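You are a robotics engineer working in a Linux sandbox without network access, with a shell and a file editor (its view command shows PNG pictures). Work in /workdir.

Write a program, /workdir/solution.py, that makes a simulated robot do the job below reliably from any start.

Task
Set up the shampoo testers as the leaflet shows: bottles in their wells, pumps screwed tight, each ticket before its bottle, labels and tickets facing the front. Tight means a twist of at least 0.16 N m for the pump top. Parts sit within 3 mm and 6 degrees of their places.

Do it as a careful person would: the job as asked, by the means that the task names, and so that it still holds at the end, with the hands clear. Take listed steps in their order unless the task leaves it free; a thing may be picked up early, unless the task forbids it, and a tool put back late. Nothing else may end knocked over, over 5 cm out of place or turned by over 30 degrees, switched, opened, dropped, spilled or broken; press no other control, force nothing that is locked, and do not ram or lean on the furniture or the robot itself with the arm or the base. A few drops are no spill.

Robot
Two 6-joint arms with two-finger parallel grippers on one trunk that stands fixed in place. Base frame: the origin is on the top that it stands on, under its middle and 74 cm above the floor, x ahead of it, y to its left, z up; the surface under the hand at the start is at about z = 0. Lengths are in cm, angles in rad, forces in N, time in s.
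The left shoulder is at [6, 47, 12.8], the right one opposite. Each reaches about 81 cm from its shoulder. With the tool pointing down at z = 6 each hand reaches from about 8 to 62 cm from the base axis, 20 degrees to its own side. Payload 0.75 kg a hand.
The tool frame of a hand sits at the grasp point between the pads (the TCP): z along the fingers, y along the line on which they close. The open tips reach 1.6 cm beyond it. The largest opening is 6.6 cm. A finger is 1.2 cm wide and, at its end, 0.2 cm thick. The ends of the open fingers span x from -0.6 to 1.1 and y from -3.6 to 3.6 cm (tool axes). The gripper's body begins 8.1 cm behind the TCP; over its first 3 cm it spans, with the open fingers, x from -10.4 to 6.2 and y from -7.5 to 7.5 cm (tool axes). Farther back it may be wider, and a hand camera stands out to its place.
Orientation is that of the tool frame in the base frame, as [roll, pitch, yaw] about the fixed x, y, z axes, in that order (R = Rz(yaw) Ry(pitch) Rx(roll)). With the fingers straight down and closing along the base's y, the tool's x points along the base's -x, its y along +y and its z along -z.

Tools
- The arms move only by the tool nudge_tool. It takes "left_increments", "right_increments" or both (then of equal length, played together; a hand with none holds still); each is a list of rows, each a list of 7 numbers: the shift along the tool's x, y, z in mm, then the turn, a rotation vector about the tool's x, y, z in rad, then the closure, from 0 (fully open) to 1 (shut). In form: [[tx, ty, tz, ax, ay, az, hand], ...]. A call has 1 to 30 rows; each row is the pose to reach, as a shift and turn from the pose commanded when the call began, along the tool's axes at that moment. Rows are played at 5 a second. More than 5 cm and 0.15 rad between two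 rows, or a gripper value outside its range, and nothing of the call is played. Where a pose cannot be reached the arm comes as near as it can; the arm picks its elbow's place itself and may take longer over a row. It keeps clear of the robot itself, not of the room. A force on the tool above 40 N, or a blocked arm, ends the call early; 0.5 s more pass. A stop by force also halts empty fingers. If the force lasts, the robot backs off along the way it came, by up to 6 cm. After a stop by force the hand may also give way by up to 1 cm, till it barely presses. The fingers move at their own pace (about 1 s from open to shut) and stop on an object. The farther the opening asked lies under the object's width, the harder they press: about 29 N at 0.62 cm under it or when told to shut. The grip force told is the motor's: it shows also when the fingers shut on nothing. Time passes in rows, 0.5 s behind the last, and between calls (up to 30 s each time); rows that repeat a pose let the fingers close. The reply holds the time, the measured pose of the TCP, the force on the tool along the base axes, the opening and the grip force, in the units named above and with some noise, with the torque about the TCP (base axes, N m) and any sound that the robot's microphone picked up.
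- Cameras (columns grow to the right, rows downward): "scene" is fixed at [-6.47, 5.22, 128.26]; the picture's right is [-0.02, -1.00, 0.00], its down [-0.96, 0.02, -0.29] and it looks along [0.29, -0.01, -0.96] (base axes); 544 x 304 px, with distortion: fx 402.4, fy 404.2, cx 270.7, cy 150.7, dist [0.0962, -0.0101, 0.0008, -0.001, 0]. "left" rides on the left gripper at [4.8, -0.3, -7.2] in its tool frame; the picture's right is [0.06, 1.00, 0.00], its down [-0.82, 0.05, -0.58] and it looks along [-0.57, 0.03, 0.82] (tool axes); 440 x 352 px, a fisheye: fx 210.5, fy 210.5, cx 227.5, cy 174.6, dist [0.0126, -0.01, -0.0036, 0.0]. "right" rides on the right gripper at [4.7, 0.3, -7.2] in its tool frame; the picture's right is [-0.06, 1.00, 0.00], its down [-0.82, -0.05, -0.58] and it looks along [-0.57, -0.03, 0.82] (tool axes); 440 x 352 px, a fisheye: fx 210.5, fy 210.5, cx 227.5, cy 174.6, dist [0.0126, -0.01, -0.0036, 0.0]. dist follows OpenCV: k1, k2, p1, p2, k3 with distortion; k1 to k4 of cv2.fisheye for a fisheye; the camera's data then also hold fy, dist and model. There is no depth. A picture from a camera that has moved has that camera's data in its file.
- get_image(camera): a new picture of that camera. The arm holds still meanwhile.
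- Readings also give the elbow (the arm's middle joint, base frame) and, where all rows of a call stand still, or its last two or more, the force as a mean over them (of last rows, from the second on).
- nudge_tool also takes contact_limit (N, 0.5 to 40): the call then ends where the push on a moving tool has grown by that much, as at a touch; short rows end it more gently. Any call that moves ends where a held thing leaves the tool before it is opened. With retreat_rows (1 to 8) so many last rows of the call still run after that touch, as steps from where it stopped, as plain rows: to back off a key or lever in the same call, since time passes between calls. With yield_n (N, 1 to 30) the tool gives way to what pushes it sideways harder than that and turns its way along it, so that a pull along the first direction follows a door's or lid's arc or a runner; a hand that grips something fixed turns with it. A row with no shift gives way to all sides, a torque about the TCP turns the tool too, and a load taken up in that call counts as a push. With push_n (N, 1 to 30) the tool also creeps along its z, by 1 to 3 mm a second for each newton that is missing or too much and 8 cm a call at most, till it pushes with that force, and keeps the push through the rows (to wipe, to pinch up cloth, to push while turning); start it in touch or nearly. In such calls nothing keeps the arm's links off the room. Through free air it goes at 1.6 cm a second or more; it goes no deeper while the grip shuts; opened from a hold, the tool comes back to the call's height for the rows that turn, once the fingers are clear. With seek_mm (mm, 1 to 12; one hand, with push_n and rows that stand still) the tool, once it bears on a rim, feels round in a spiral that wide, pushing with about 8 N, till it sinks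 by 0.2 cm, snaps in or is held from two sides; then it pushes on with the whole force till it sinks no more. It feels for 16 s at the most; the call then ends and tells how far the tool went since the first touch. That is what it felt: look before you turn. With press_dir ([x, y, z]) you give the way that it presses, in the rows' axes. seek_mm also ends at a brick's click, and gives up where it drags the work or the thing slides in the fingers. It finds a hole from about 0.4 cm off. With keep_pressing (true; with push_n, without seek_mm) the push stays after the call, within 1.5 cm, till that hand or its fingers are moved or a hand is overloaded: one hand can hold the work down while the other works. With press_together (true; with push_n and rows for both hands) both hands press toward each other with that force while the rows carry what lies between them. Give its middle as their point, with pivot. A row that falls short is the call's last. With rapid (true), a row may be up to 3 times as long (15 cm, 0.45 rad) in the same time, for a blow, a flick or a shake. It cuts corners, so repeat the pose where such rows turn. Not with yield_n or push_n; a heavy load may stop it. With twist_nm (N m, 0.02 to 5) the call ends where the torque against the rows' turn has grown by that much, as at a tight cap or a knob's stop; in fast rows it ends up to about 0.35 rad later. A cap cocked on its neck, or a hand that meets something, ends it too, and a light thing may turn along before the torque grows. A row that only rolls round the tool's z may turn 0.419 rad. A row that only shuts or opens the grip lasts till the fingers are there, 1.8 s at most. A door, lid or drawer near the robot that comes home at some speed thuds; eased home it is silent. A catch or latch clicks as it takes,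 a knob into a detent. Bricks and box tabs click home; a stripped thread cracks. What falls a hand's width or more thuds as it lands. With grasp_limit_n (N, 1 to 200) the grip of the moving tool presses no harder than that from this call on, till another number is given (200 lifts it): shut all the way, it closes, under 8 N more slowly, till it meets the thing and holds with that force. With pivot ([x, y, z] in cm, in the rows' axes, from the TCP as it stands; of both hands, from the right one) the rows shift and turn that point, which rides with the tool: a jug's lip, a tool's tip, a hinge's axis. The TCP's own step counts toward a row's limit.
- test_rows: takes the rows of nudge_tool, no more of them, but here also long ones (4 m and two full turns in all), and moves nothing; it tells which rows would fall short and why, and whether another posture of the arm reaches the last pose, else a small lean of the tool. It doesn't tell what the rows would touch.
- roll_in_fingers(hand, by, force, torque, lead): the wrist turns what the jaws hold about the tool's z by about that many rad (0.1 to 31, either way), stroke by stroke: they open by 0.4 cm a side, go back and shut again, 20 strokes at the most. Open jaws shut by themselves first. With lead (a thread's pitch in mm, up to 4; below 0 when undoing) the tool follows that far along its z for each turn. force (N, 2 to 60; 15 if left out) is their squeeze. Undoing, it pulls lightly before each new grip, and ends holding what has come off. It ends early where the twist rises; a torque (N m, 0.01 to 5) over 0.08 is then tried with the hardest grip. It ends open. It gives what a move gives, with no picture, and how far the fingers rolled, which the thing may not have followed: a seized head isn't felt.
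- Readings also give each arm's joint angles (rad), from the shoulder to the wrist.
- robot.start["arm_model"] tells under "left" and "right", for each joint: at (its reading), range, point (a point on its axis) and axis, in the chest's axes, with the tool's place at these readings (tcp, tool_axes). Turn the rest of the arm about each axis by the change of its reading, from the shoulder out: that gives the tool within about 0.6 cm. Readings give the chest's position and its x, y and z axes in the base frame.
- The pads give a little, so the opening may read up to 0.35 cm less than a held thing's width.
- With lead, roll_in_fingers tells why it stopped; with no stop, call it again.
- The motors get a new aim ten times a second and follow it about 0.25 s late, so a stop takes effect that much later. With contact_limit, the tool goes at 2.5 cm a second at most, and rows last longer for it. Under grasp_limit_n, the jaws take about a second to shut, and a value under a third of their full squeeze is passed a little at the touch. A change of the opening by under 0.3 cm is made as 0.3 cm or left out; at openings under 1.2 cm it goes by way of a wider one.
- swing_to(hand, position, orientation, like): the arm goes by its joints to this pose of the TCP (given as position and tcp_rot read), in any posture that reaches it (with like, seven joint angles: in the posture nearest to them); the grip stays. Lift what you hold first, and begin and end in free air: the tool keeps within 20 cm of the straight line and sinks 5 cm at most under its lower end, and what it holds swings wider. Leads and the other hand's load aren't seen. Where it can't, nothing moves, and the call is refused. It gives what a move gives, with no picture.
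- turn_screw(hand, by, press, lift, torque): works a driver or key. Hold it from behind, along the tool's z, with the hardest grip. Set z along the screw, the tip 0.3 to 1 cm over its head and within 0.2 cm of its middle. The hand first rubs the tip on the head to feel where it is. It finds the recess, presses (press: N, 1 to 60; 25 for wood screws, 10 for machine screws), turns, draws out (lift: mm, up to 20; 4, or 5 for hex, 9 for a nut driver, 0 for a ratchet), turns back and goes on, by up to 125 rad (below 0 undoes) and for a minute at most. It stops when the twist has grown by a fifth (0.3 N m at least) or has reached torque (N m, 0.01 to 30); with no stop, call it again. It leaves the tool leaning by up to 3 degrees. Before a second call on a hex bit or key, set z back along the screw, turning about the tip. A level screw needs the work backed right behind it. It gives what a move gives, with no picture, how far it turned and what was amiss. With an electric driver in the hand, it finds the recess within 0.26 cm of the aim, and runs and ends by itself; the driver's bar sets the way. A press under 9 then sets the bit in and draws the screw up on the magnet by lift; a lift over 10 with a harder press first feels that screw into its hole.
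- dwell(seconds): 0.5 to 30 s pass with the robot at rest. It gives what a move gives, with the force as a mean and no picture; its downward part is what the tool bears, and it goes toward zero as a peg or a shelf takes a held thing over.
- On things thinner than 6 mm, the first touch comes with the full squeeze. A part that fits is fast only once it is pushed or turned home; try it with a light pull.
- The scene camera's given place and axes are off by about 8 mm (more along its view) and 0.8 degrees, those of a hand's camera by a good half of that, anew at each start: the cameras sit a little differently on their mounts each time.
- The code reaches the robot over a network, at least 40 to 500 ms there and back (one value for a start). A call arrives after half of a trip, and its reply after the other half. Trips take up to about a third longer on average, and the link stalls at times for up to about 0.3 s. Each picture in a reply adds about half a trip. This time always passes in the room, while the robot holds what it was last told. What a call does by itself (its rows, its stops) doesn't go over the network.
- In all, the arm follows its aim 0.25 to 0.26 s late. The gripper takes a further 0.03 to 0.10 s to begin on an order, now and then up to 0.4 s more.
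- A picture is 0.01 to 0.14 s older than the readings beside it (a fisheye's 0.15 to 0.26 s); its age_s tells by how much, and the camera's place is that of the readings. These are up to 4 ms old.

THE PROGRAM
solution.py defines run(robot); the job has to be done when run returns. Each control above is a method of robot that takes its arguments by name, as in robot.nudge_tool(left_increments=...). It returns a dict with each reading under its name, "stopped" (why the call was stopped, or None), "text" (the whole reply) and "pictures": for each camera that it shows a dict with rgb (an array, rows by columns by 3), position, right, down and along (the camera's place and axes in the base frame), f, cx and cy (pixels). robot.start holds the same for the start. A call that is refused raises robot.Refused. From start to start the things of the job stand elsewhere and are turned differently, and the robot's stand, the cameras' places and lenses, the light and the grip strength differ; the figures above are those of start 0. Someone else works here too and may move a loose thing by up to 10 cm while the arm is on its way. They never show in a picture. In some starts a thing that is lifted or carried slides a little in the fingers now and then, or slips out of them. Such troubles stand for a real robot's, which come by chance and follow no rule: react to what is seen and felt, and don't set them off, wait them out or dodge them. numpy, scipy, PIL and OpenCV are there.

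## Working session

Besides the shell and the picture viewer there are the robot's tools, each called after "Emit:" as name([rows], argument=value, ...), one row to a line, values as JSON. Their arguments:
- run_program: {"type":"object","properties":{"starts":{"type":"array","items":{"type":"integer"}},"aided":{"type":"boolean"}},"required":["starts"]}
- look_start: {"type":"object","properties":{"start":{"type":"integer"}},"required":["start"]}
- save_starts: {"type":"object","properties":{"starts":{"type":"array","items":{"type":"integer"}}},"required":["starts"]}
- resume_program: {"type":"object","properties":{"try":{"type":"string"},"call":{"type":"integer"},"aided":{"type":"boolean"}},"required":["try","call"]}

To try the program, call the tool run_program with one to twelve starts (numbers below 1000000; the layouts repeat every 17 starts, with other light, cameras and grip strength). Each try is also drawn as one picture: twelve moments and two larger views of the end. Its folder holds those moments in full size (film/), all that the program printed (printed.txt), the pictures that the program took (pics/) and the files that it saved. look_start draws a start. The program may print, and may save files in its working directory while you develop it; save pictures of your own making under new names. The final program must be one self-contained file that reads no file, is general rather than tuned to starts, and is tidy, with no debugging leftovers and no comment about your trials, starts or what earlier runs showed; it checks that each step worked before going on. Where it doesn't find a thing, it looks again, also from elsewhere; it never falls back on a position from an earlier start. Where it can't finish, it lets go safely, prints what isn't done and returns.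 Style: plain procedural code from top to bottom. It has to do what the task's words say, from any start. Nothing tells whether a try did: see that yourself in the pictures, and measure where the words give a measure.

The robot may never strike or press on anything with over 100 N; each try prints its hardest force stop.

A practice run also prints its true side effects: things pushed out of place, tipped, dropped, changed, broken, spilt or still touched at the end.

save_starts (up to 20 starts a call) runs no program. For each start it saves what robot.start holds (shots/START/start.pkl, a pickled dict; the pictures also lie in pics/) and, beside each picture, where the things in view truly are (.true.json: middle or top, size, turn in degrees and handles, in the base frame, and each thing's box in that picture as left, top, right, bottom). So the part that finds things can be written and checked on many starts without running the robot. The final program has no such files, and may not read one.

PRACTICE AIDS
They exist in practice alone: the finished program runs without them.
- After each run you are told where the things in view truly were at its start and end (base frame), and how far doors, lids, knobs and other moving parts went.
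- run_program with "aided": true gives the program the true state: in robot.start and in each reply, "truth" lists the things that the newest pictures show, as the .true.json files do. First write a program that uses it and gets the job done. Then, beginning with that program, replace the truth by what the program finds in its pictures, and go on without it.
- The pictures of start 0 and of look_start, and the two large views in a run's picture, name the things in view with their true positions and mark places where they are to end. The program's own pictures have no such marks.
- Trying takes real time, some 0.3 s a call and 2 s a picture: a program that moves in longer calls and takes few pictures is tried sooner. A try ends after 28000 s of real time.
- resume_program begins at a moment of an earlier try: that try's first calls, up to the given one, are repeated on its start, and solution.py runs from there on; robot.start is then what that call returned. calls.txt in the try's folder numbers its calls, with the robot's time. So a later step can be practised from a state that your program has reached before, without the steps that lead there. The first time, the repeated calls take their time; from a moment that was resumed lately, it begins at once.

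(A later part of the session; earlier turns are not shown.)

Emit:
run_program(starts=[136,137,138,139,140,141], aided=true)

```text
start 136: the program ran to its end; ended at 1399 s after 605 calls; force stops 0; side effects: none; picture: runs/059_start136/film.png
truly, at the start (base frame, cm): tester stand middle [40.1, -0.7, 1.7], turned -93.0 degrees; wild fig tester middle [33.3, 19.0, 5.3], turned -68.0 degrees; wild fig ticket middle [28.6, 0.0, 3.1], turned -93.0 degrees; olive leaf tester middle [46.2, 30.6, 5.3], turned -146.0 degrees; olive leaf ticket middle [28.2, -7.5, 3.1], turned -93.0 degrees; almond tester middle [23.0, 23.1, 5.3], turned 61.0 degrees; almond ticket middle [29.1, 7.4, 3.1], turned -93.0 degrees; pump top middle [23.0, 3.6, 1.3], turned -50.0 degrees; pump top middle [22.6, -19.7, 1.3], turned -175.0 degrees; pump top middle [29.2, -15.6, 0.8], turned 51.0 degrees; pump holder middle [39.7, -24.2, 4.9], turned -93.0 degrees; ticket rest middle [28.6, 0.0, 1.1], turned -93.0 degrees; leaflet middle [61.2, 10.6, 13.3], turned -92.0 degrees; lane divider middle [36.5, 42.0, 5.9], turned 0.0 degrees; divider rest middle [36.5, 42.0, 1.5], turned 0.0 degrees
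truly, at the end (base frame, cm): tester stand middle [40.1, -0.7, 1.7], turned -93.0 degrees; wild fig tester middle [42.5, 8.7, 6.1], turned -94.0 degrees; wild fig ticket middle [36.1, 9.1, 4.2], turned -93.0 degrees; olive leaf tester middle [41.9, -0.8, 6.1], turned -94.0 degrees; olive leaf ticket middle [35.5, -0.5, 4.2], turned -93.0 degrees; almond tester middle [41.4, -10.4, 6.1], turned -93.0 degrees; almond ticket middle [35.0, -9.9, 4.2], turned -93.0 degrees; pump top middle [20.1, 5.6, 1.3], turned 5.0 degrees; pump top middle [22.5, -19.7, 1.2], turned -175.0 degrees; pump top middle [29.2, -15.6, 0.8], turned 51.0 degrees; new bud box middle [28.0, 53.2, 3.8], turned 86.0 degrees; lane divider middle [36.5, 42.0, 5.9], turned 0.0 degrees; new bud box middle [36.8, 53.2, 3.8], turned -93.0 degrees; divider rest middle [36.5, 42.0, 1.5], turned 0.0 degrees; new bud box middle [45.6, 53.2, 3.8], turned -82.0 degrees; pump holder middle [39.7, -24.2, 4.9], turned -93.0 degrees
75/115 est[9.53 -4.61 3.68 yaw0 tilt0] true[9.55 -4.61 foot3.6 yaw-0 tilt0]
 588  1366    look#115 W stand:81/106 almond t:94/53 est[9.53 -4.62 3.68 yaw0 tilt0] true[9.55 -4.61 foot3.6 yaw-0 tilt0]
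 591  1371    dip [-0.05 -0.02  1.26] Fz 1.0
 593  1372    look#116 almond t:77/15 stand:70/106 est[9.48 -4.66 2.81 yaw0 tilt0] true[9.56 -4.71 foot2.7 yaw-0 tilt0]
 595  1375    look#117 W stand:79/91 almond t:92/36 est[9.52 -4.69 2.76 yaw0 tilt0] true[9.56 -4.71 foot2.7 yaw-0 tilt0]
 596  1378    lower 0 -> True 0.06 Fz 9.4
 601  1384    look#118 stand:69/118 almond t:91/53 est[9.48 -4.65 1.61 yaw-0 tilt2] true[9.45 -4.61 foot1.6 yaw-0 tilt1]
 601  1384   locate almond ticket -> True 
 601  1384  RESULT almond ticket True
VERDICT FAIL 1398s 605 calls fb 0.2/-1/0 ft 0.2/0/0 fp None! ob 0.1/-1/0 ot 0.1/0/0 op None! ab 0.1/0/0 at 0.1/0/1 ap None!
settles 45 err pct [0.09 0.16 0.24 0.45] calls 1.2 {'left': array([ 5., 13.,  5.,  2.,  2.,  5.]), 'right': array([ 6., 10.,  6.,  1.,  2.,  6.])}

start 137: the program ran to its end; ended at 1002 s after 460 calls; force stops 0; side effects: none; picture: runs/059_start137/film.png
truly, at the start (base frame, cm): tester stand middle [40.1, 8.1, 1.7], turned 77.0 degrees; wild fig tester middle [34.6, 30.3, 5.3], turned 113.0 degrees; wild fig ticket middle [20.1, 13.1, 3.1], turned -63.0 degrees; olive leaf tester middle [44.0, 33.2, 5.3], turned -127.0 degrees; olive leaf ticket middle [23.5, 6.4, 3.1], turned -63.0 degrees; almond tester middle [17.8, 30.8, 5.3], turned 14.0 degrees; almond ticket middle [16.7, 19.8, 3.1], turned -63.0 degrees; pump top middle [13.1, -19.8, 1.3], turned -58.0 degrees; pump top middle [47.3, -19.5, 1.3], turned -93.0 degrees; pump top middle [17.8, -16.6, 1.3], turned -179.0 degrees; pump holder middle [27.8, -18.7, 4.9], turned -85.0 degrees; ticket rest middle [20.1, 13.1, 1.1], turned -63.0 degrees; lane divider middle [36.5, 47.0, 5.9], turned 0.0 degrees; divider rest middle [36.5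, 47.0, 1.5], turned 0.0 degrees; leaflet middle [64.7, 12.4, 13.3], turned -93.0 degrees; new bud box middle [28.0, 58.2, 3.8], turned 86.0 degrees
truly, at the end (base frame, cm): tester stand middle [40.1, 8.1, 1.7], turned 77.0 degrees; wild fig tester middle [36.2, -0.8, 6.1], turned 77.0 degrees; wild fig ticket middle [42.4, -2.3, 4.2], turned 77.0 degrees; olive leaf tester middle [38.3, 8.6, 6.1], turned 76.0 degrees; olive leaf ticket middle [33.1, -8.0, 0.2], turned -13.0 degrees; almond tester middle [40.6, 17.8, 6.1], turned 76.0 degrees; almond ticket middle [46.7, 16.3, 4.2], turned 77.0 degrees; pump top middle [13.1, -19.8, 1.3], turned -58.0 degrees; pump top middle [47.3, -19.5, 1.3], turned -93.0 degrees; pump top middle [17.8, -16.6, 1.3], turned -179.0 degrees; lane divider middle [36.5, 47.0, 5.9], turned 0.0 degrees; divider rest middle [36.5, 47.0, 1.5], turned 0.0 degrees; new bud box middle [36.8, 58.2, 3.8], turned -93.0 degrees; pump holder middle [27.8, -18.7, 4.9], turned -85.0 degrees; new bud box middle [45.6, 58.2, 3.8], turned -82.0 degrees; ticket rest middle [19.9, 13.1, 1.1], turned -63.0 degrees
st[9.44 -4.70 3.75 yaw-0 tilt0] true[9.40 -4.71 foot3.7 yaw-1 tilt0]
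 443   973    look#91 W stand:73/105 almond t:80/24 est[9.41 -4.70 3.72 yaw-0 tilt0] true[9.30 -4.73 foot3.6 yaw-1 tilt0]
 446   978    dip [0.06 0.06 1.18] Fz 1.5
 448   979    look#92 almond t:86/16 stand:70/123 est[9.56 -4.59 2.74 yaw0 tilt0] true[9.50 -4.68 foot2.7 yaw-0 tilt0]
 450   981    look#93 W stand:68/106 almond t:91/13~0.2,0 est[9.61 -4.60 2.51 yaw0 tilt1] true[9.50 -4.68 foot2.6 yaw-0 tilt0]
 451   983    lower 0 -> True -0.12 Fz 9.0
 456   990    look#94 stand:68/106 almond t:89/20 est[9.53 -4.65 1.60 yaw-0 tilt0] true[9.47 -4.59 foot1.6 yaw-0 tilt0]
 456   990   locate almond ticket -> True 
 456   990  RESULT almond ticket True
VERDICT FAIL 1002s 460 calls fb 0.1/0/0 ft 0.1/0/2 fp None! ob 0.1/-1/0 ot 19.4/-90/90! op None! ab 0.1/-1/0 at 0.1/0/0 ap None!
settles 31 err pct [0.09 0.14 0.17 0.29] calls 0.9 {'left': array([ 5., 11.,  9.,  2.,  2.,  7.]), 'right': array([ 4., 11.,  9.,  2.,  3.,  6.])}

start 138: the program ran to its end; ended at 1147 s after 582 calls; force stops 1, the hardest at 47 N; side effects: none; picture: runs/059_start138/film.png
truly, at the start (base frame, cm): tester stand middle [37.8, 9.2, 1.7], turned -88.0 degrees; wild fig tester middle [37.7, 35.6, 5.3], turned -89.0 degrees; wild fig ticket middle [18.3, 15.7, 3.1], turned -64.0 degrees; olive leaf tester middle [45.0, 34.4, 5.3], turned -54.0 degrees; olive leaf ticket middle [21.6, 8.9, 3.1], turned -64.0 degrees; almond tester middle [28.5, 33.4, 5.3], turned 23.0 degrees; almond ticket middle [15.1, 22.4, 3.1], turned -64.0 degrees; pump top middle [6.2, -15.9, 1.3], turned 20.0 degrees; pump top middle [15.0, 8.0, 1.3], turned -127.0 degrees; pump top middle [35.6, -15.4, 1.7], turned -97.0 degrees; lane divider middle [36.5, 47.0, 5.9], turned 0.0 degrees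; divider rest middle [36.5, 47.0, 1.5], turned 0.0 degrees; ticket rest middle [18.4, 15.7, 1.1], turned -64.0 degrees; new bud box middle [28.0, 58.2, 3.8], turned 86.0 degrees; new bud box middle [36.8, 58.2, 3.8], turned -93.0 degrees; pump holder middle [26.3, -15.9, 4.9], turned -104.0 degrees
truly, at the end (base frame, cm): tester stand middle [37.8, 9.2, 1.7], turned -88.0 degrees; wild fig tester middle [45.2, 39.7, 2.2], turned -67.0 degrees; wild fig ticket middle [32.9, 18.6, 4.2], turned -88.0 degrees; olive leaf tester middle [39.5, 9.2, 6.1], turned -88.0 degrees; olive leaf ticket middle [31.1, 8.6, 2.6], turned -84.0 degrees; almond tester middle [39.9, -0.3, 6.1], turned -88.0 degrees; almond ticket middle [33.5, -0.5, 4.2], turned -88.0 degrees; pump top middle [6.2, -15.9, 1.3], turned 20.0 degrees; pump top middle [15.0, 8.0, 1.2], turned -127.0 degrees; pump top middle [35.6, -15.4, 1.7], turned -97.0 degrees; new bud box middle [28.0, 58.2, 3.8], turned 86.0 degrees; lane divider middle [36.5, 47.4, 5.9], turned 5.0 degrees; divider rest middle [36.5, 47.4, 1.5], turned 5.0 degrees; new bud box middle [36.8, 58.2, 3.8], turned -93.0 degrees; new bud box middle [45.6, 58.2, 3.8], turned -82.0 degrees; pump holder middle [26.3, -15.9, 4.9], turned -104.0 degrees
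7 est[9.55 -4.61 3.72 yaw-0 tilt0] true[9.64 -4.64 foot3.7 yaw0 tilt1]
 562  1115    look#100 W stand:72/152 almond t:89/48 est[9.58 -4.61 3.62 yaw-0 tilt1] true[9.64 -4.64 foot3.7 yaw0 tilt1]
 568  1123    dip [-0.04  0.    1.05] Fz 2.2
 570  1124    look#101 almond t:87/16 stand:74/118 est[9.50 -4.67 2.38 yaw-0 tilt0] true[9.54 -4.64 foot2.5 yaw0 tilt0]
 572  1125    look#102 W stand:69/149 almond t:84/33 est[9.52 -4.67 2.33 yaw-0 tilt0] true[9.54 -4.64 foot2.4 yaw0 tilt0]
 573  1127    lower 0 -> True -0.09 Fz 10.9
 578  1133    look#103 stand:72/163 almond t:93/45 est[9.47 -4.66 1.60 yaw-0 tilt0] true[9.54 -4.64 foot1.6 yaw0 tilt0]
 578  1133   locate almond ticket -> True 
 578  1133  RESULT almond ticket True
VERDICT FAIL 1146s 582 calls fb 22.1/21/90! ft 0.1/0/0 fp None! ob 0.1/0/0 ot 2.6/4/6! op None! ab 0.1/0/0 at 0.0/0/0 ap None!
settles 35 err pct [0.1  0.15 0.19 0.24] calls 0.5 {'left': array([ 5., 14.,  5.,  3.,  2.,  6.]), 'right': array([ 4., 11.,  9.,  2.,  3.,  6.])}

start 139: the program ran to its end; ended at 1606 s after 645 calls; force stops 0; side effects: none; picture: runs/059_start139/film.png
truly, at the start (base frame, cm): tester stand middle [28.2, 2.8, 1.7], turned -92.0 degrees; wild fig tester middle [42.9, 15.8, 5.3], turned -74.0 degrees; wild fig ticket middle [15.3, -0.9, 3.1], turned -89.0 degrees; olive leaf tester middle [41.7, 28.6, 5.3], turned -145.0 degrees; olive leaf ticket middle [15.4, -8.4, 3.1], turned -89.0 degrees; almond tester middle [31.2, 24.1, 5.3], turned -12.0 degrees; almond ticket middle [15.2, 6.6, 3.1], turned -89.0 degrees; pump top middle [43.1, -7.9, 1.3], turned -36.0 degrees; pump top middle [44.5, 3.5, 2.3], turned 72.0 degrees; pump top middle [17.5, -25.1, 1.3], turned -68.0 degrees; pump holder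 middle [24.9, -22.7, 4.9], turned -106.0 degrees; ticket rest middle [15.3, -0.9, 1.1], turned -89.0 degrees; leaflet middle [58.4, 5.7, 13.3], turned -91.0 degrees; lane divider middle [31.5, 42.0, 5.9], turned 0.0 degrees; divider rest middle [31.5, 42.0, 1.5], turned 0.0 degrees; new bud box middle [31.8, 53.2, 3.8], turned -93.0 degrees
truly, at the end (base frame, cm): tester stand middle [28.2, 2.8, 1.7], turned -92.0 degrees; wild fig tester middle [28.2, 15.8, 5.6], turned 77.0 degrees; wild fig ticket middle [23.8, 12.3, 4.3], turned -92.0 degrees; olive leaf tester middle [30.0, 2.7, 6.1], turned -91.0 degrees; olive leaf ticket middle [23.6, 2.9, 4.2], turned -92.0 degrees; almond tester middle [29.7, -6.8, 6.1], turned -93.0 degrees; almond ticket middle [23.4, -6.6, 4.2], turned -92.0 degrees; pump top middle [43.1, -7.9, 1.3], turned -36.0 degrees; pump top middle [44.5, 3.5, 2.3], turned 72.0 degrees; pump top middle [17.5, -25.1, 1.3], turned -68.0 degrees; lane divider middle [31.5, 42.0, 5.9], turned 0.0 degrees; new bud box middle [31.8, 53.2, 3.8], turned -93.0 degrees; divider rest middle [31.5, 42.0, 1.5], turned 0.0 degrees; new bud box middle [40.6, 53.2, 3.8], turned -82.0 degrees; pump holder middle [24.9, -22.7, 4.9], turned -106.0 degrees
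 est[9.45 -4.60 3.69 yaw-0 tilt0] true[9.37 -4.58 foot3.8 yaw-0 tilt1]
 629  1577    look#122 W stand:61/143 almond t:91/44 est[9.52 -4.56 3.75 yaw-0 tilt0] true[9.26 -4.48 foot3.8 yaw-0 tilt1]
 632  1583    dip [0.22 0.03 1.05] Fz 1.5
 634  1584    look#123 almond t:11/16! stand:77/102 est[9.74 -4.62 2.62 yaw0 tilt0] true[9.47 -4.57 foot2.7 yaw-0 tilt0]
 636  1586    look#124 W stand:60/123 almond t:87/31 est[9.78 -4.63 2.57 yaw0 tilt0] true[9.57 -4.57 foot2.7 yaw-0 tilt0]
 637  1589    lower 0 -> True -0.15 Fz 10.0
 642  1596    look#125 stand:60/140! almond t:90/43 est[9.59 -4.66 1.62 yaw0 tilt1] true[9.56 -4.47 foot1.6 yaw-0 tilt3]
 642  1596   locate almond ticket -> True 
 642  1596  RESULT almond ticket True
VERDICT FAIL 1606s 645 calls fb 4.2/169/90! ft 0.2/0/3 fp None! ob 0.1/1/0 ot 0.1/0/0 op None! ab 0.1/-1/0 at 0.2/0/3 ap None!
settles 33 err pct [0.09 0.11 0.15 0.23] calls 0.7 {'left': array([ 6., 14.,  4.,  2.,  2.,  6.]), 'right': array([ 5., 11., 11.,  1.,  2.,  6.])}

start 140: the program ran to its end; ended at 1284 s after 557 calls; force stops 0; side effects: none; picture: runs/059_start140/film.png
truly, at the start (base frame, cm): tester stand middle [29.9, 6.3, 1.7], turned -87.0 degrees; wild fig tester middle [29.7, 26.6, 5.3], turned 33.0 degrees; wild fig ticket middle [13.5, 7.1, 3.1], turned -105.0 degrees; olive leaf tester middle [42.5, 27.2, 5.3], turned -84.0 degrees; olive leaf ticket middle [11.6, -0.1, 3.1], turned -105.0 degrees; almond tester middle [21.6, 28.9, 5.3], turned -31.0 degrees; almond ticket middle [15.3, 14.4, 3.1], turned -105.0 degrees; pump top middle [32.3, -31.1, 1.8], turned -175.0 degrees; pump top middle [42.3, -18.4, 1.3], turned -137.0 degrees; pump top middle [9.7, -13.3, 1.3], turned 159.0 degrees;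 pump holder middle [29.7, -26.6, 4.9], turned -85.0 degrees; lane divider middle [31.5, 42.0, 5.9], turned 0.0 degrees; leaflet middle [54.4, -0.8, 13.3], turned -85.0 degrees; divider rest middle [31.5, 42.0, 1.5], turned 0.0 degrees; ticket rest middle [13.5, 7.1, 1.1], turned -105.0 degrees; new bud box middle [31.8, 53.2, 3.8], turned -93.0 degrees
truly, at the end (base frame, cm): tester stand middle [29.9, 6.3, 1.7], turned -87.0 degrees; wild fig tester middle [31.2, 15.8, 6.1], turned -87.0 degrees; wild fig ticket middle [24.8, 15.5, 4.2], turned -87.0 degrees; olive leaf tester middle [31.7, 6.3, 6.1], turned -87.0 degrees; olive leaf ticket middle [23.3, 5.0, 2.5], turned -87.0 degrees; almond tester middle [32.1, -3.2, 6.1], turned -88.0 degrees; almond ticket middle [25.8, -3.5, 4.2], turned -87.0 degrees; pump top middle [32.3, -31.1, 1.8], turned -175.0 degrees; pump top middle [42.3, -18.4, 1.3], turned -137.0 degrees; pump top middle [9.7, -13.3, 1.3], turned 159.0 degrees; new bud box middle [23.0, 53.2, 3.8], turned 86.0 degrees; lane divider middle [31.5, 42.0, 5.9], turned 0.0 degrees; new bud box middle [31.8, 53.2, 3.8], turned -93.0 degrees; divider rest middle [31.5, 42.0, 1.5], turned 0.0 degrees; pump holder middle [29.7, -26.6, 4.9], turned -85.0 degrees; new bud box middle [40.6, 53.2, 3.8], turned -82.0 degrees
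ilt0] true[9.56 -4.81 foot3.6 yaw0 tilt1]
 537  1248    look#90 W stand:85/129 almond t:91/45 est[9.54 -4.74 3.71 yaw0 tilt0] true[9.56 -4.81 foot3.7 yaw0 tilt1]
 542  1257    dip [0.06 0.09 1.55] Fz 7.5
 544  1261    dip [0.03 0.03 1.38] Fz 0.8
 546  1262    look#91 almond t:92/15 stand:65/107 est[9.53 -4.62 2.92 yaw0 tilt0] true[9.57 -4.71 foot2.9 yaw0 tilt1]
 548  1264    look#92 W stand:81/113 almond t:92/32 est[9.50 -4.65 2.82 yaw0 tilt0] true[9.57 -4.71 foot2.8 yaw0 tilt1]
 549  1267    lower 0 -> True -0.05 Fz 8.9
 554  1274    look#93 stand:75/130 almond t:91/44 est[9.48 -4.65 1.60 yaw-0 tilt1] true[9.57 -4.61 foot1.6 yaw0 tilt0]
 554  1274   locate almond ticket -> True 
 554  1274  RESULT almond ticket True
VERDICT FAIL 1283s 557 calls fb 0.1/0/0 ft 0.1/0/0 fp None! ob 0.1/0/0 ot 2.8/0/15! op None! ab 0.1/-1/0 at 0.1/0/0 ap None!
settles 33 err pct [0.11 0.16 0.22 0.27] calls 1.0 {'left': array([ 6., 11.,  4.,  2.,  2.,  6.]), 'right': array([ 4., 11.,  9.,  2.,  3.,  6.])}

start 141: the program ran to its end; ended at 2449 s after 1044 calls; force stops 1, the hardest at 44 N; side effects: none; picture: runs/059_start141/film.png
truly, at the start (base frame, cm): tester stand middle [34.9, 4.4, 1.7], turned -82.0 degrees; wild fig tester middle [29.6, 24.5, 5.3], turned -84.0 degrees; wild fig ticket middle [18.2, 5.4, 3.1], turned -96.0 degrees; olive leaf tester middle [37.9, 28.1, 5.3], turned -122.0 degrees; olive leaf ticket middle [17.4, -2.0, 3.1], turned -96.0 degrees; almond tester middle [11.6, 26.1, 5.3], turned 26.0 degrees; almond ticket middle [19.0, 12.9, 3.1], turned -96.0 degrees; pump top middle [8.2, -21.2, 1.3], turned -36.0 degrees; pump top middle [27.7, -11.2, 1.3], turned -103.0 degrees; pump top middle [15.3, -30.0, 1.3], turned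 -50.0 degrees; pump holder middle [20.7, -22.0, 4.9], turned -96.0 degrees; leaflet middle [56.1, 11.3, 13.3], turned -90.0 degrees; ticket rest middle [18.2, 5.4, 1.1], turned -96.0 degrees; lane divider middle [31.5, 42.0, 5.9], turned 0.0 degrees; divider rest middle [31.5, 42.0, 1.5], turned 0.0 degrees; new bud box middle [31.8, 53.2, 3.8], turned -93.0 degrees
truly, at the end (base frame, cm): tester stand middle [34.9, 4.4, 1.7], turned -82.0 degrees; wild fig tester middle [35.4, 14.0, 6.1], turned -82.0 degrees; wild fig ticket middle [29.1, 13.3, 4.2], turned -82.0 degrees; olive leaf tester middle [36.6, 4.5, 6.1], turned -83.0 degrees; olive leaf ticket middle [30.3, 3.7, 4.2], turned -82.0 degrees; almond tester middle [37.8, -4.7, 6.1], turned -83.0 degrees; almond ticket middle [31.6, -5.6, 4.2], turned -82.0 degrees; pump top middle [8.2, -21.2, 1.3], turned -36.0 degrees; pump top middle [27.7, -11.2, 1.3], turned -103.0 degrees; pump top middle [15.3, -30.0, 1.3], turned -50.0 degrees; new bud box middle [23.0, 53.2, 3.8], turned 86.0 degrees; lane divider middle [31.5, 42.0, 5.9], turned 0.0 degrees; new bud box middle [31.8, 53.2, 3.8], turned -93.0 degrees; divider rest middle [31.5, 42.0, 1.5], turned 0.0 degrees; new bud box middle [40.6, 53.2, 3.8], turned -82.0 degrees; pump holder middle [20.7, -22.0, 4.9], turned -96.0 degrees
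 2421    look#212 almond t:92/39 stand:56/106 est[9.51 -4.75 3.69 yaw-0 tilt0] true[9.61 -4.89 foot3.7 yaw-1 tilt0]
1028  2423    look#213 W stand:85/101 almond t:93/43 est[9.51 -4.75 3.68 yaw-0 tilt0] true[9.61 -4.89 foot3.8 yaw-1 tilt0]
1031  2428    dip [-0.08  0.02  1.06] Fz 0.6
1033  2429    look#214 almond t:89/19 stand:62/91 est[9.40 -4.62 2.62 yaw0 tilt0] true[9.43 -4.76 foot2.7 yaw-1 tilt0]
1035  2431    look#215 W stand:85/112 almond t:90/30 est[9.35 -4.66 2.62 yaw0 tilt0] true[9.43 -4.76 foot2.7 yaw-0 tilt0]
1036  2434    lower 0 -> True -0.07 Fz 5.1
1041  2440    look#216 stand:84/122 almond t:91/44 est[9.37 -4.66 1.61 yaw-0 tilt0] true[9.44 -4.66 foot1.6 yaw-0 tilt0]
1041  2440  RESULT almond ticket True
VERDICT FAIL 2449s 1044 calls fb 0.1/0/0 ft 0.2/0/3 fp None! ob 0.1/-1/0 ot 0.1/0/0 op None! ab 0.2/-1/0 at 0.1/0/0 ap None!
settles 47 err pct [0.1  0.14 0.2  0.32] calls 1.0 {'left': array([ 5., 11.,  8.,  2.,  2.,  5.]), 'right': array([ 4., 11.,  9.,  2.,  3.,  6.])}
```

```bash
cd /workdir && for s in 136 137 138 139 140 141; do echo == $s; grep -E "DROP|RESULT.*False|find_fallen|plan_move.*None|study -> False|find_label|RESULT" runs/059_start$s/printed.txt | cut -c1-200; done
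```

```text
== 136
  59   155    find_label fig bottle [-0.03  0.   -0.02  0.53] ok
  63   166    find_label olive bottle [0.   0.   0.65 0.  ] ok
  67   178    find_label almond bottle [-0.01  0.7  -0.02  0.01] ok
  70   187    find_label fig ticket [-0.37  0.46  0.02  0.3 ] unclear
  73   196    find_label fig ticket [-0.37  0.48 -0.03  0.16] ok
  77   209    find_label olive ticket [-0.44  0.48 -0.08  0.13] ok
  80   215    find_label almond ticket [-0.47  0.45 -0.41 -0.25] ok
 116   311    DROP fig bottle from [-18.33  -7.25   7.35] to [-28.38  -7.09   2.2 ] tilt 90 yaw 20.0
 135   356   find_fallen fig bottle True 0.66 [36.08 23.23  2.18] [-0.33  0.94  0.01] (24s)
 138   386    find_label fig bottle [ 0.   -0.02  0.86 -0.  ] ok
 193   509  RESULT fig bottle True
 230   580  RESULT olive bottle True
 294   699  RESULT almond bottle True
 332   770  RESULT fig ticket True
 351   805    DROP olive ticket from [  7.98 -11.5    9.38] to [  7.04 -11.33   4.2 ] tilt 67 yaw -92.0
 370   845   find_fallen olive ticket True 0.69 [28.08 -4.71  5.43] [-0.05 -0.92 -0.39] (16s)
 374   874    find_label olive ticket [-0.26 -0.43  0.47 -0.47] ok
 439  1014  RESULT olive ticket True
 459  1052    DROP almond ticket from [ -1.1  -10.44  13.5 ] to [  1.21 -15.18   1.6 ] tilt 115 yaw -107.0
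 478  1094   find_fallen almond ticket True 0.95 [26.77 -2.    2.85] [-0.83  0.31 -0.46] (43s)
 482  1134    find_label almond ticket [ 0.   -0.42  0.   -0.38] ok
 557  1299     find_label almond ticket [ 0.   -0.46  0.   -0.41] unclear
 561  1309     find_label almond ticket [ 0.28 -0.46 -0.   -0.41] ok
 601  1384  RESULT almond ticket True
== 137
  59   147    find_label fig bottle [-0.03  0.   -0.   -0.04] unclear
  63   162    find_label fig bottle [-0.02  0.43  0.   -0.04] ok
  66   166    find_label olive bottle [0.   0.   0.82 0.  ] ok
  69   172    find_label almond bottle [ 0.78 -0.02  0.   -0.02] ok
  72   179    find_label fig ticket [-0.48  0.44 -0.09  0.35] unclear
  75   188    find_label fig ticket [-0.48  0.47 -0.16  0.16] ok
  79   198    find_label olive ticket [-0.48  0.48 -0.25  0.09] ok
  82   203    find_label almond ticket [-0.49  0.45 -0.48 -0.25] ok
 134   322  RESULT fig bottle True
 151   349    DROP olive bottle from [25.4   2.37  6.18] to [25.68  3.65  5.3 ] tilt 0 yaw -150.0
 169   384   find_fallen olive bottle True 0.76 [42.15 33.92 -0.04] [0. 0. 1.] (25s)
 173   420    find_label olive bottle [0.   0.84 0.   0.  ] ok
 201   475  RESULT olive bottle True
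 235   527  RESULT almond bottle True
 276   594  RESULT fig ticket True
 295   627    DROP olive ticket from [-5.69 15.15 18.27] to [-17.21   2.76   0.2 ] tilt 90 yaw -13.0
 314   665   find_fallen olive ticket True 0.87 [33.38 -5.46 -0.06] [-0.23 -0.97  0.04] (11s)
 317   684    find_label olive ticket [ 0.   -0.22  0.    0.48] ok
 317   684   plan_move olive ticket rest -> None 
 317   684   plan_move olive ticket stand -> None 
 317   684  RESULT olive ticket False
 336   714    DROP almond ticket from [ 4.47 24.41  5.88] to [ 5.43 24.    2.4 ] tilt 90 yaw -136.0
 355   752   find_fallen almond ticket True 0.91 [19.31 17.17  2.44] [-0.69  0.72 -0.04] (31s)
 359   792    find_label almond ticket [ 0.   -0.41  0.   -0.42] ok
 411   907     find_label almond ticket [ 0.   -0.46  0.   -0.41] unclear
 415   917     find_label almond ticket [ 0.45 -0.46 -0.08 -0.41] ok
 456   990  RESULT almond ticket True
== 138
  60   139    find_label fig bottle [-0.05  0.    0.53 -0.01] ok
  63   145    find_label olive bottle [0.   0.   0.   0.59] ok
  67   156    find_label almond bottle [-0.01 -0.05 -0.11  0.82] ok
  71   165    find_label fig ticket [-0.44  0.47 -0.04  0.25] unclear
  74   173    find_label fig ticket [-0.47  0.47 -0.14  0.24] unclear
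  78   185    find_label fig ticket [-0.48  0.47 -0.16  0.25] unclear
  82   198    find_label fig ticket [-0.48  0.48 -0.22  0.05] ok
  85   202    find_label olive ticket [-0.48  0.48 -0.3  -0.09] ok
  89   214    find_label almond ticket [-0.49  0.47 -0.48 -0.26] ok
 129   312    DROP fig bottle from [-26.47   0.4    4.32] to [-30.43   7.48   2.2 ] tilt 90 yaw -67.0
 148   348   find_fallen fig bottle True 0.67 [41.3  37.61  2.26] [0.92 0.4  0.01] (13s)
 152   371    find_label fig bottle [ 0.   -0.06  0.86  0.  ] ok
 152   371   plan_move fig bottle stand -> None 
 152   371  RESULT fig bottle False
 180   410  RESULT olive bottle True
 213   459  RESULT almond bottle True
 230   481    DROP fig ticket from [ -7.2  -17.83   7.16] to [-10.83 -16.54   1.4 ] tilt 82 yaw -131.0
 249   514   find_fallen fig ticket True 0.86 [20.79 20.93  1.82] [ 0.72 -0.68 -0.13] (28s)
 253   552    find_label fig ticket [ 0.   -0.4   0.   -0.38] ok
 319   664     find_label fig ticket [ 0.   -0.42  0.   -0.31] unclear
 322   671     find_label fig ticket [-0.36 -0.43  0.41 -0.31] ok
 413   832  RESULT fig ticket True
 430   853    DROP olive ticket from [ 0.02 -6.89  5.49] to [ 0.21 -7.57  2.6 ] tilt 6 yaw -84.0
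 451   898   find_fallen olive ticket False 0.34 (2s)
 493   985   find_fallen olive ticket False 0.32 (3s)
 534  1069   find_fallen olive ticket False 0.40 (2s)
 534  1069  RESULT olive ticket False
 578  1133  RESULT almond ticket True
== 139
  59   160    find_label fig bottle [-0.02  0.   -0.02  0.71] ok
  63   172    find_label olive bottle [ 0.    0.    0.74 -0.  ] ok
  66   179    find_label almond bottle [-0.08 -0.03 -0.04  0.71] ok
  69   184    find_label fig ticket [-0.4  0.  -0.3  0. ] unclear
  72   192    find_label fig ticket [-0.41  0.45 -0.32  0.06] ok
  75   200    find_label olive ticket [-0.48  0.42 -0.26  0.13] ok
  78   209    find_label almond ticket [-0.48  0.46 -0.45 -0.21] ok
 115   298    DROP fig bottle from [-9.97  2.68  9.36] to [-10.54  -2.4    5.6 ] tilt 90 yaw -107.0
 135   347   find_fallen fig bottle True 0.83 [30.92 12.24  5.63] [-0.96  0.3   0.  ] (20s)
 138   373    find_label fig bottle [0.   0.03 0.   0.01] unclear
 141   381    find_label fig bottle [ 0.    0.03 -0.    0.01] unclear
 144   389    find_label fig bottle [0.   0.03 0.   0.01] unclear
 147   394    find_label fig bottle [0.   0.03 0.   0.01] unclear
 150   400    find_label fig bottle [ 0.    0.03 -0.01  0.01] unclear
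 153   409    find_label fig bottle [ 0.    0.03 -0.01  0.02] unclear
 157   420    find_label fig bottle [ 0.    0.03 -0.01  0.01] unclear
 157   420   study -> False 
 198   524   find_fallen fig bottle True 0.74 [30.92 12.27  5.7 ] [-0.95  0.3  -0.01] (31s)
 201   559    find_label fig bottle [ 0.    0.01 -0.01  0.03] unclear
 204   566    find_label fig bottle [ 0.   -0.   -0.01  0.02] unclear
 207   573    find_label fig bottle [ 0.   -0.   -0.01  0.02] unclear
 210   580    find_label fig bottle [ 0.   -0.   -0.01  0.02] unclear
 213   586    find_label fig bottle [ 0.   -0.   -0.01  0.02] unclear
 217   598    find_label fig bottle [ 0.    0.01 -0.02  0.02] unclear
 220   607    find_label fig bottle [ 0.    0.01 -0.02  0.02] unclear
 220   607   study -> False 
 263   716   find_fallen fig bottle True 0.84 [30.93 12.2   5.63] [-0.95  0.3   0.  ] (37s)
 266   752    find_label fig bottle [ 0.    0.    0.01 -0.  ] unclear
 269   762    find_label fig bottle [0.   0.   0.01 0.01] unclear
 272   769    find_label fig bottle [0.   0.   0.01 0.01] unclear
 275   778    find_label fig bottle [0.   0.   0.01 0.02] unclear
 278   784    find_label fig bottle [0.   0.   0.01 0.02] unclear
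 281   790    find_label fig bottle [0.   0.   0.01 0.02] unclear
 286   807    find_label fig bottle [0.   0.   0.   0.02] unclear
 286   807   study -> False 
 286   807  RESULT fig bottle False
 315   869  RESULT olive bottle True
 344   921  RESULT almond bottle True
 363   952    DROP fig ticket from [  3.95 -13.1    4.01] to [  4.23 -12.73   3.1 ] tilt 0 yaw -89.0
 383   995   find_fallen fig ticket True 0.58 [28.62 14.58  2.09] [-0.02  0.08  1.  ] (34s)
 387  1035    find_label fig ticket [-0.39 -0.37  0.02 -0.37] unclear
 390  1043    find_label fig ticket [-0.13 -0.33 -0.33 -0.35] unclear
 393  1053    find_label fig ticket [-0.13 -0.37 -0.33 -0.38] unclear
 396  1059    find_label fig ticket [-0.13 -0.37 -0.33 -0.37] unclear
 399  1064    find_label fig ticket [-0.13 -0.38 -0.33 -0.39] unclear
 399  1064   study -> False 
 402  1070    find_label fig ticket [-0.42  0.43 -0.23  0.28] unclear
 405  1078    find_label fig ticket [-0.42  0.47 -0.27  0.14] ok
 445  1144  RESULT fig ticket True
 464  1181    DROP olive ticket from [ 10.41 -11.72  15.12] to [  6.27 -19.65   0.2 ] tilt 90 yaw 87.0
 484  1223   find_fallen olive ticket True 0.85 [10.57 -2.45  0.46] [-1.    0.06 -0.06] (13s)
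 488  1247    find_label olive ticket [ 0.    0.49  0.   -0.16] ok
 602  1521  RESULT olive ticket True
 642  1596  RESULT almond ticket True
== 140
  60   162    find_label fig bottle [ 0.53 -0.03 -0.03 -0.06] ok
  63   170    find_label olive bottle [0.   0.   0.   0.49] ok
  66   178    find_label almond bottle [-0.25 -0.07 -0.06  0.63] ok
  70   189    find_label fig ticket [-0.43  0.37 -0.22  0.18] unclear
  74   202    find_label fig ticket [-0.45  0.38 -0.31  0.14] unclear
  78   213    find_label fig ticket [-0.46  0.38 -0.34  0.14] unclear
  81   220    find_label fig ticket [-0.46  0.47 -0.34 -0.08] ok
  85   231    find_label olive ticket [-0.46  0.46 -0.33 -0.05] ok
  88   236    find_label almond ticket [-0.48  0.46 -0.47 -0.24] ok
 126   333    DROP fig bottle from [-17.82   0.87   5.14] to [-17.27  -0.03   5.3 ] tilt 0 yaw 3.0
 144   371   find_fallen fig bottle True 0.80 [29.48 23.45  0.03] [-0.  0.  1.] (33s)
 147   407    find_label fig bottle [-0.02  0.85 -0.06 -0.02] ok
 180   464  RESULT fig bottle True
 208   514  RESULT olive bottle True
 241   571  RESULT almond bottle True
 276   629  RESULT fig ticket True
 293   655    DROP olive ticket from [ 1.07 -6.84  5.49] to [ 0.92 -6.85  2.5 ] tilt 15 yaw -87.0
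 313   699   find_fallen olive ticket False 0.34 (2s)
 355   801   find_fallen olive ticket False 0.40 (3s)
 396   901   find_fallen olive ticket False 0.40 (2s)
 396   901  RESULT olive ticket False
 414   933    DROP almond ticket from [ -6.51 -13.4    3.82] to [ -6.33 -10.01   0.2 ] tilt 90 yaw -102.0
 435   983   find_fallen almond ticket True 0.90 [22.45 11.54  0.25] [-0.98  0.2  -0.04] (27s)
 438  1014    find_label almond ticket [ 0.   -0.34  0.    0.49] ok
 554  1274  RESULT almond ticket True
== 141
  60   154    find_label fig bottle [-0.04 -0.04 -0.02  0.17] unclear
  63   162    find_label fig bottle [-0.04 -0.04 -0.02  0.74] ok
  66   171    find_label olive bottle [ 0.    0.    0.75 -0.  ] ok
  69   180    find_label almond bottle [ 0.64 -0.01  0.   -0.16] ok
  72   185    find_label fig ticket [-0.31  0.46  0.06  0.15] ok
  75   192    find_label olive ticket [-0.38  0.46 -0.12  0.08] ok
  79   204    find_label almond ticket [-0.48  0.45 -0.44 -0.13] ok
 126   312  RESULT fig bottle True
 160   365  RESULT olive bottle True
 180   397    DROP almond bottle from [-18.11 -15.58   7.54] to [-29.23 -11.37   2.2 ] tilt 90 yaw 134.0
 200   442   find_fallen almond bottle True 0.80 [18.26 26.85  2.15] [0.15 0.99 0.  ] (31s)
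 204   483    find_label almond bottle [ 0.   -0.04 -0.    0.72] ok
 292   647  RESULT almond bottle True
 325   699  RESULT fig ticket True
 342   723    DROP olive ticket from [ 1.92 -9.85  4.94] to [  2.81 -10.16   2.6 ] tilt 0 yaw -88.0
 361   762   find_fallen olive ticket False 0.35 (2s)
 403   861   find_fallen olive ticket True 0.62 [25.53  0.67  0.31] [ 0.01 -0.02  1.  ] (2s)
 406   870    find_label olive ticket [ 0.47  0.04 -0.12  0.31] unclear
 410   883    find_label olive ticket [ 0.47 -0.22 -0.12  0.08] ok
 450   947  RESULT olive ticket True
 470   980    DROP almond ticket from [ -8.25 -12.27  14.01] to [ -9.56 -20.28   0.2 ] tilt 90 yaw -99.0
 488  1015   find_fallen almond ticket True 0.82 [10.85 11.44  0.13] [ 0.99 -0.14 -0.  ] (38s)
 491  1050    find_label almond ticket [ 0.   -0.41  0.   -0.49] ok
 564  1220     find_label almond ticket [ 0.   -0.46  0.    0.  ] unclear
 568  1230     find_label almond ticket [-0.43 -0.43  0.    0.  ] unclear
 572  1241     find_label almond ticket [-0.41 -0.45  0.    0.  ] unclear
 575  1245     find_label almond ticket [-0.41 -0.47  0.    0.  ] unclear
 578  1250     find_label almond ticket [-0.41 -0.47  0.    0.  ] unclear
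 581  1254     find_label almond ticket [-0.41 -0.48  0.    0.  ] unclear
 584  1259     find_label almond ticket [-0.35 -0.47  0.    0.  ] unclear
 584  1259    study -> False 
 600  1297   find_fallen almond ticket False 0.35 (48s)
 605  1343    find_label almond ticket [-0.47 -0.45  0.   -0.34] unclear
 609  1355    find_label almond ticket [-0.47 -0.1  -0.41 -0.45] unclear
 612  1360    find_label almond ticket [-0.41  0.28 -0.43 -0.42] ok
 634  1409   find_fallen almond ticket True 0.50 [ 2.83 12.48 15.31] [-0.56 -0.77 -0.29] (22s)
 644  1450   study -> False 
 647  1456    find_label almond ticket [ 0.23 -0.43 -0.27 -0.29] unclear
 650  1464    find_label almond ticket [ 0.3  -0.43 -0.32 -0.29] ok
 673  1516   find_fallen almond ticket False 0.39 (41s)
 679  1559    find_label almond ticket [-0.47  0.27 -0.43 -0.42] ok
 700  1603   find_fallen almond ticket True 0.55 [19.16 25.8  14.51] [-0.67  0.72  0.18] (23s)
 709  1642   study -> False 
 714  1655    find_label almond ticket [-0.46 -0.28 -0.33 -0.37] unclear
 717  1664    find_label almond ticket [-0.46 -0.32 -0.33 -0.41] unclear
 721  1675    find_label almond ticket [-0.47 -0.19 -0.36 -0.44] unclear
 724  1680    find_label almond ticket [-0.47 -0.16 -0.36 -0.45] unclear
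 728  1692    find_label almond ticket [-0.46 -0.15  0.    0.  ] unclear
 732  1703    find_label almond ticket [-0.46 -0.02 -0.15 -0.44] unclear
 735  1709    find_label almond ticket [-0.46 -0.02 -0.15 -0.45] unclear
 735  1709   study -> False 
 776  1800   find_fallen almond ticket True 0.52 [18.62 12.87 -1.59] [0.33 0.03 0.94] (36s)
 779  1836    find_label almond ticket [0.26 0.   0.   0.  ] ok
 801  1886   find_fallen almond ticket True 0.66 [19.73 13.16 -1.12] [ 0.65 -0.05  0.76] (19s)
 804  1911    find_label almond ticket [0.4  0.   0.32 0.  ] unclear
 807  1920    find_label almond ticket [0.39 0.   0.3  0.  ] unclear
 810  1926    find_label almond ticket [0.38 0.   0.32 0.  ] unclear
 813  1934    find_label almond ticket [0.4  0.   0.32 0.  ] unclear
 817  1946    find_label almond ticket [0.41 0.   0.32 0.  ] unclear
 820  1951    find_label almond ticket [0.42 0.   0.31 0.  ] unclear
 823  1957    find_label almond ticket [0.42 0.   0.35 0.  ] unclear
 823  1957   study -> False 
 827  1967    find_label almond ticket [-0.38 -0.01 -0.43 -0.47] unclear
 831  1978    find_label almond ticket [-0.37  0.05 -0.44 -0.48] unclear
 834  1982    find_label almond ticket [-0.37  0.05 -0.44 -0.48] unclear
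 837  1989    find_label almond ticket [-0.35  0.14 -0.44 -0.47] unclear
 840  1994    find_label almond ticket [-0.4   0.25 -0.44 -0.46] unclear
 843  1998    find_label almond ticket [-0.46 -0.05 -0.36 -0.48] unclear
 846  2003    find_label almond ticket [-0.46 -0.06 -0.36 -0.48] unclear
 849  2008    find_label almond ticket [-0.46 -0.03 -0.36 -0.48] unclear
 849  2008   study -> False 
 890  2100   find_fallen almond ticket True 0.69 [19.24 12.91 -0.76] [ 0.75 -0.01  0.66] (22s)
 893  2128    find_label almond ticket [0.43 0.   0.24 0.  ] unclear
 896  2134    find_label almond ticket [0.44 0.   0.25 0.  ] unclear
 899  2138    find_label almond ticket [0.43 0.   0.25 0.  ] unclear
 902  2147    find_label almond ticket [0.42 0.   0.25 0.  ] unclear
 905  2151    find_label almond ticket [0.43 0.   0.25 0.  ] unclear
 908  2158    find_label almond ticket [0.43 0.   0.36 0.  ] unclear
 911  2163    find_label almond ticket [0.44 0.   0.36 0.  ] unclear
 911  2163   study -> False 
 914  2171    find_label almond ticket [-0.46 -0.22 -0.29 -0.46] unclear
 917  2180    find_label almond ticket [-0.46  0.07 -0.3  -0.48] unclear
 920  2185    find_label almond ticket [-0.46 -0.07 -0.29 -0.47] unclear
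 923  2190    find_label almond ticket [-0.46 -0.06 -0.29 -0.48] unclear
 926  2195    find_label almond ticket [-0.45  0.23 -0.28 -0.49] unclear
 929  2200    find_label almond ticket [-0.45  0.23 -0.28 -0.49] unclear
 932  2205    find_label almond ticket [-0.44  0.32 -0.25 -0.46] ok
 954  2255   find_fallen almond ticket True 0.70 [18.81 12.96 -0.31] [ 0.84 -0.03  0.55] (31s)
 957  2290    find_label almond ticket [0.45 0.   0.08 0.  ] ok
1041  2440  RESULT almond ticket True
```

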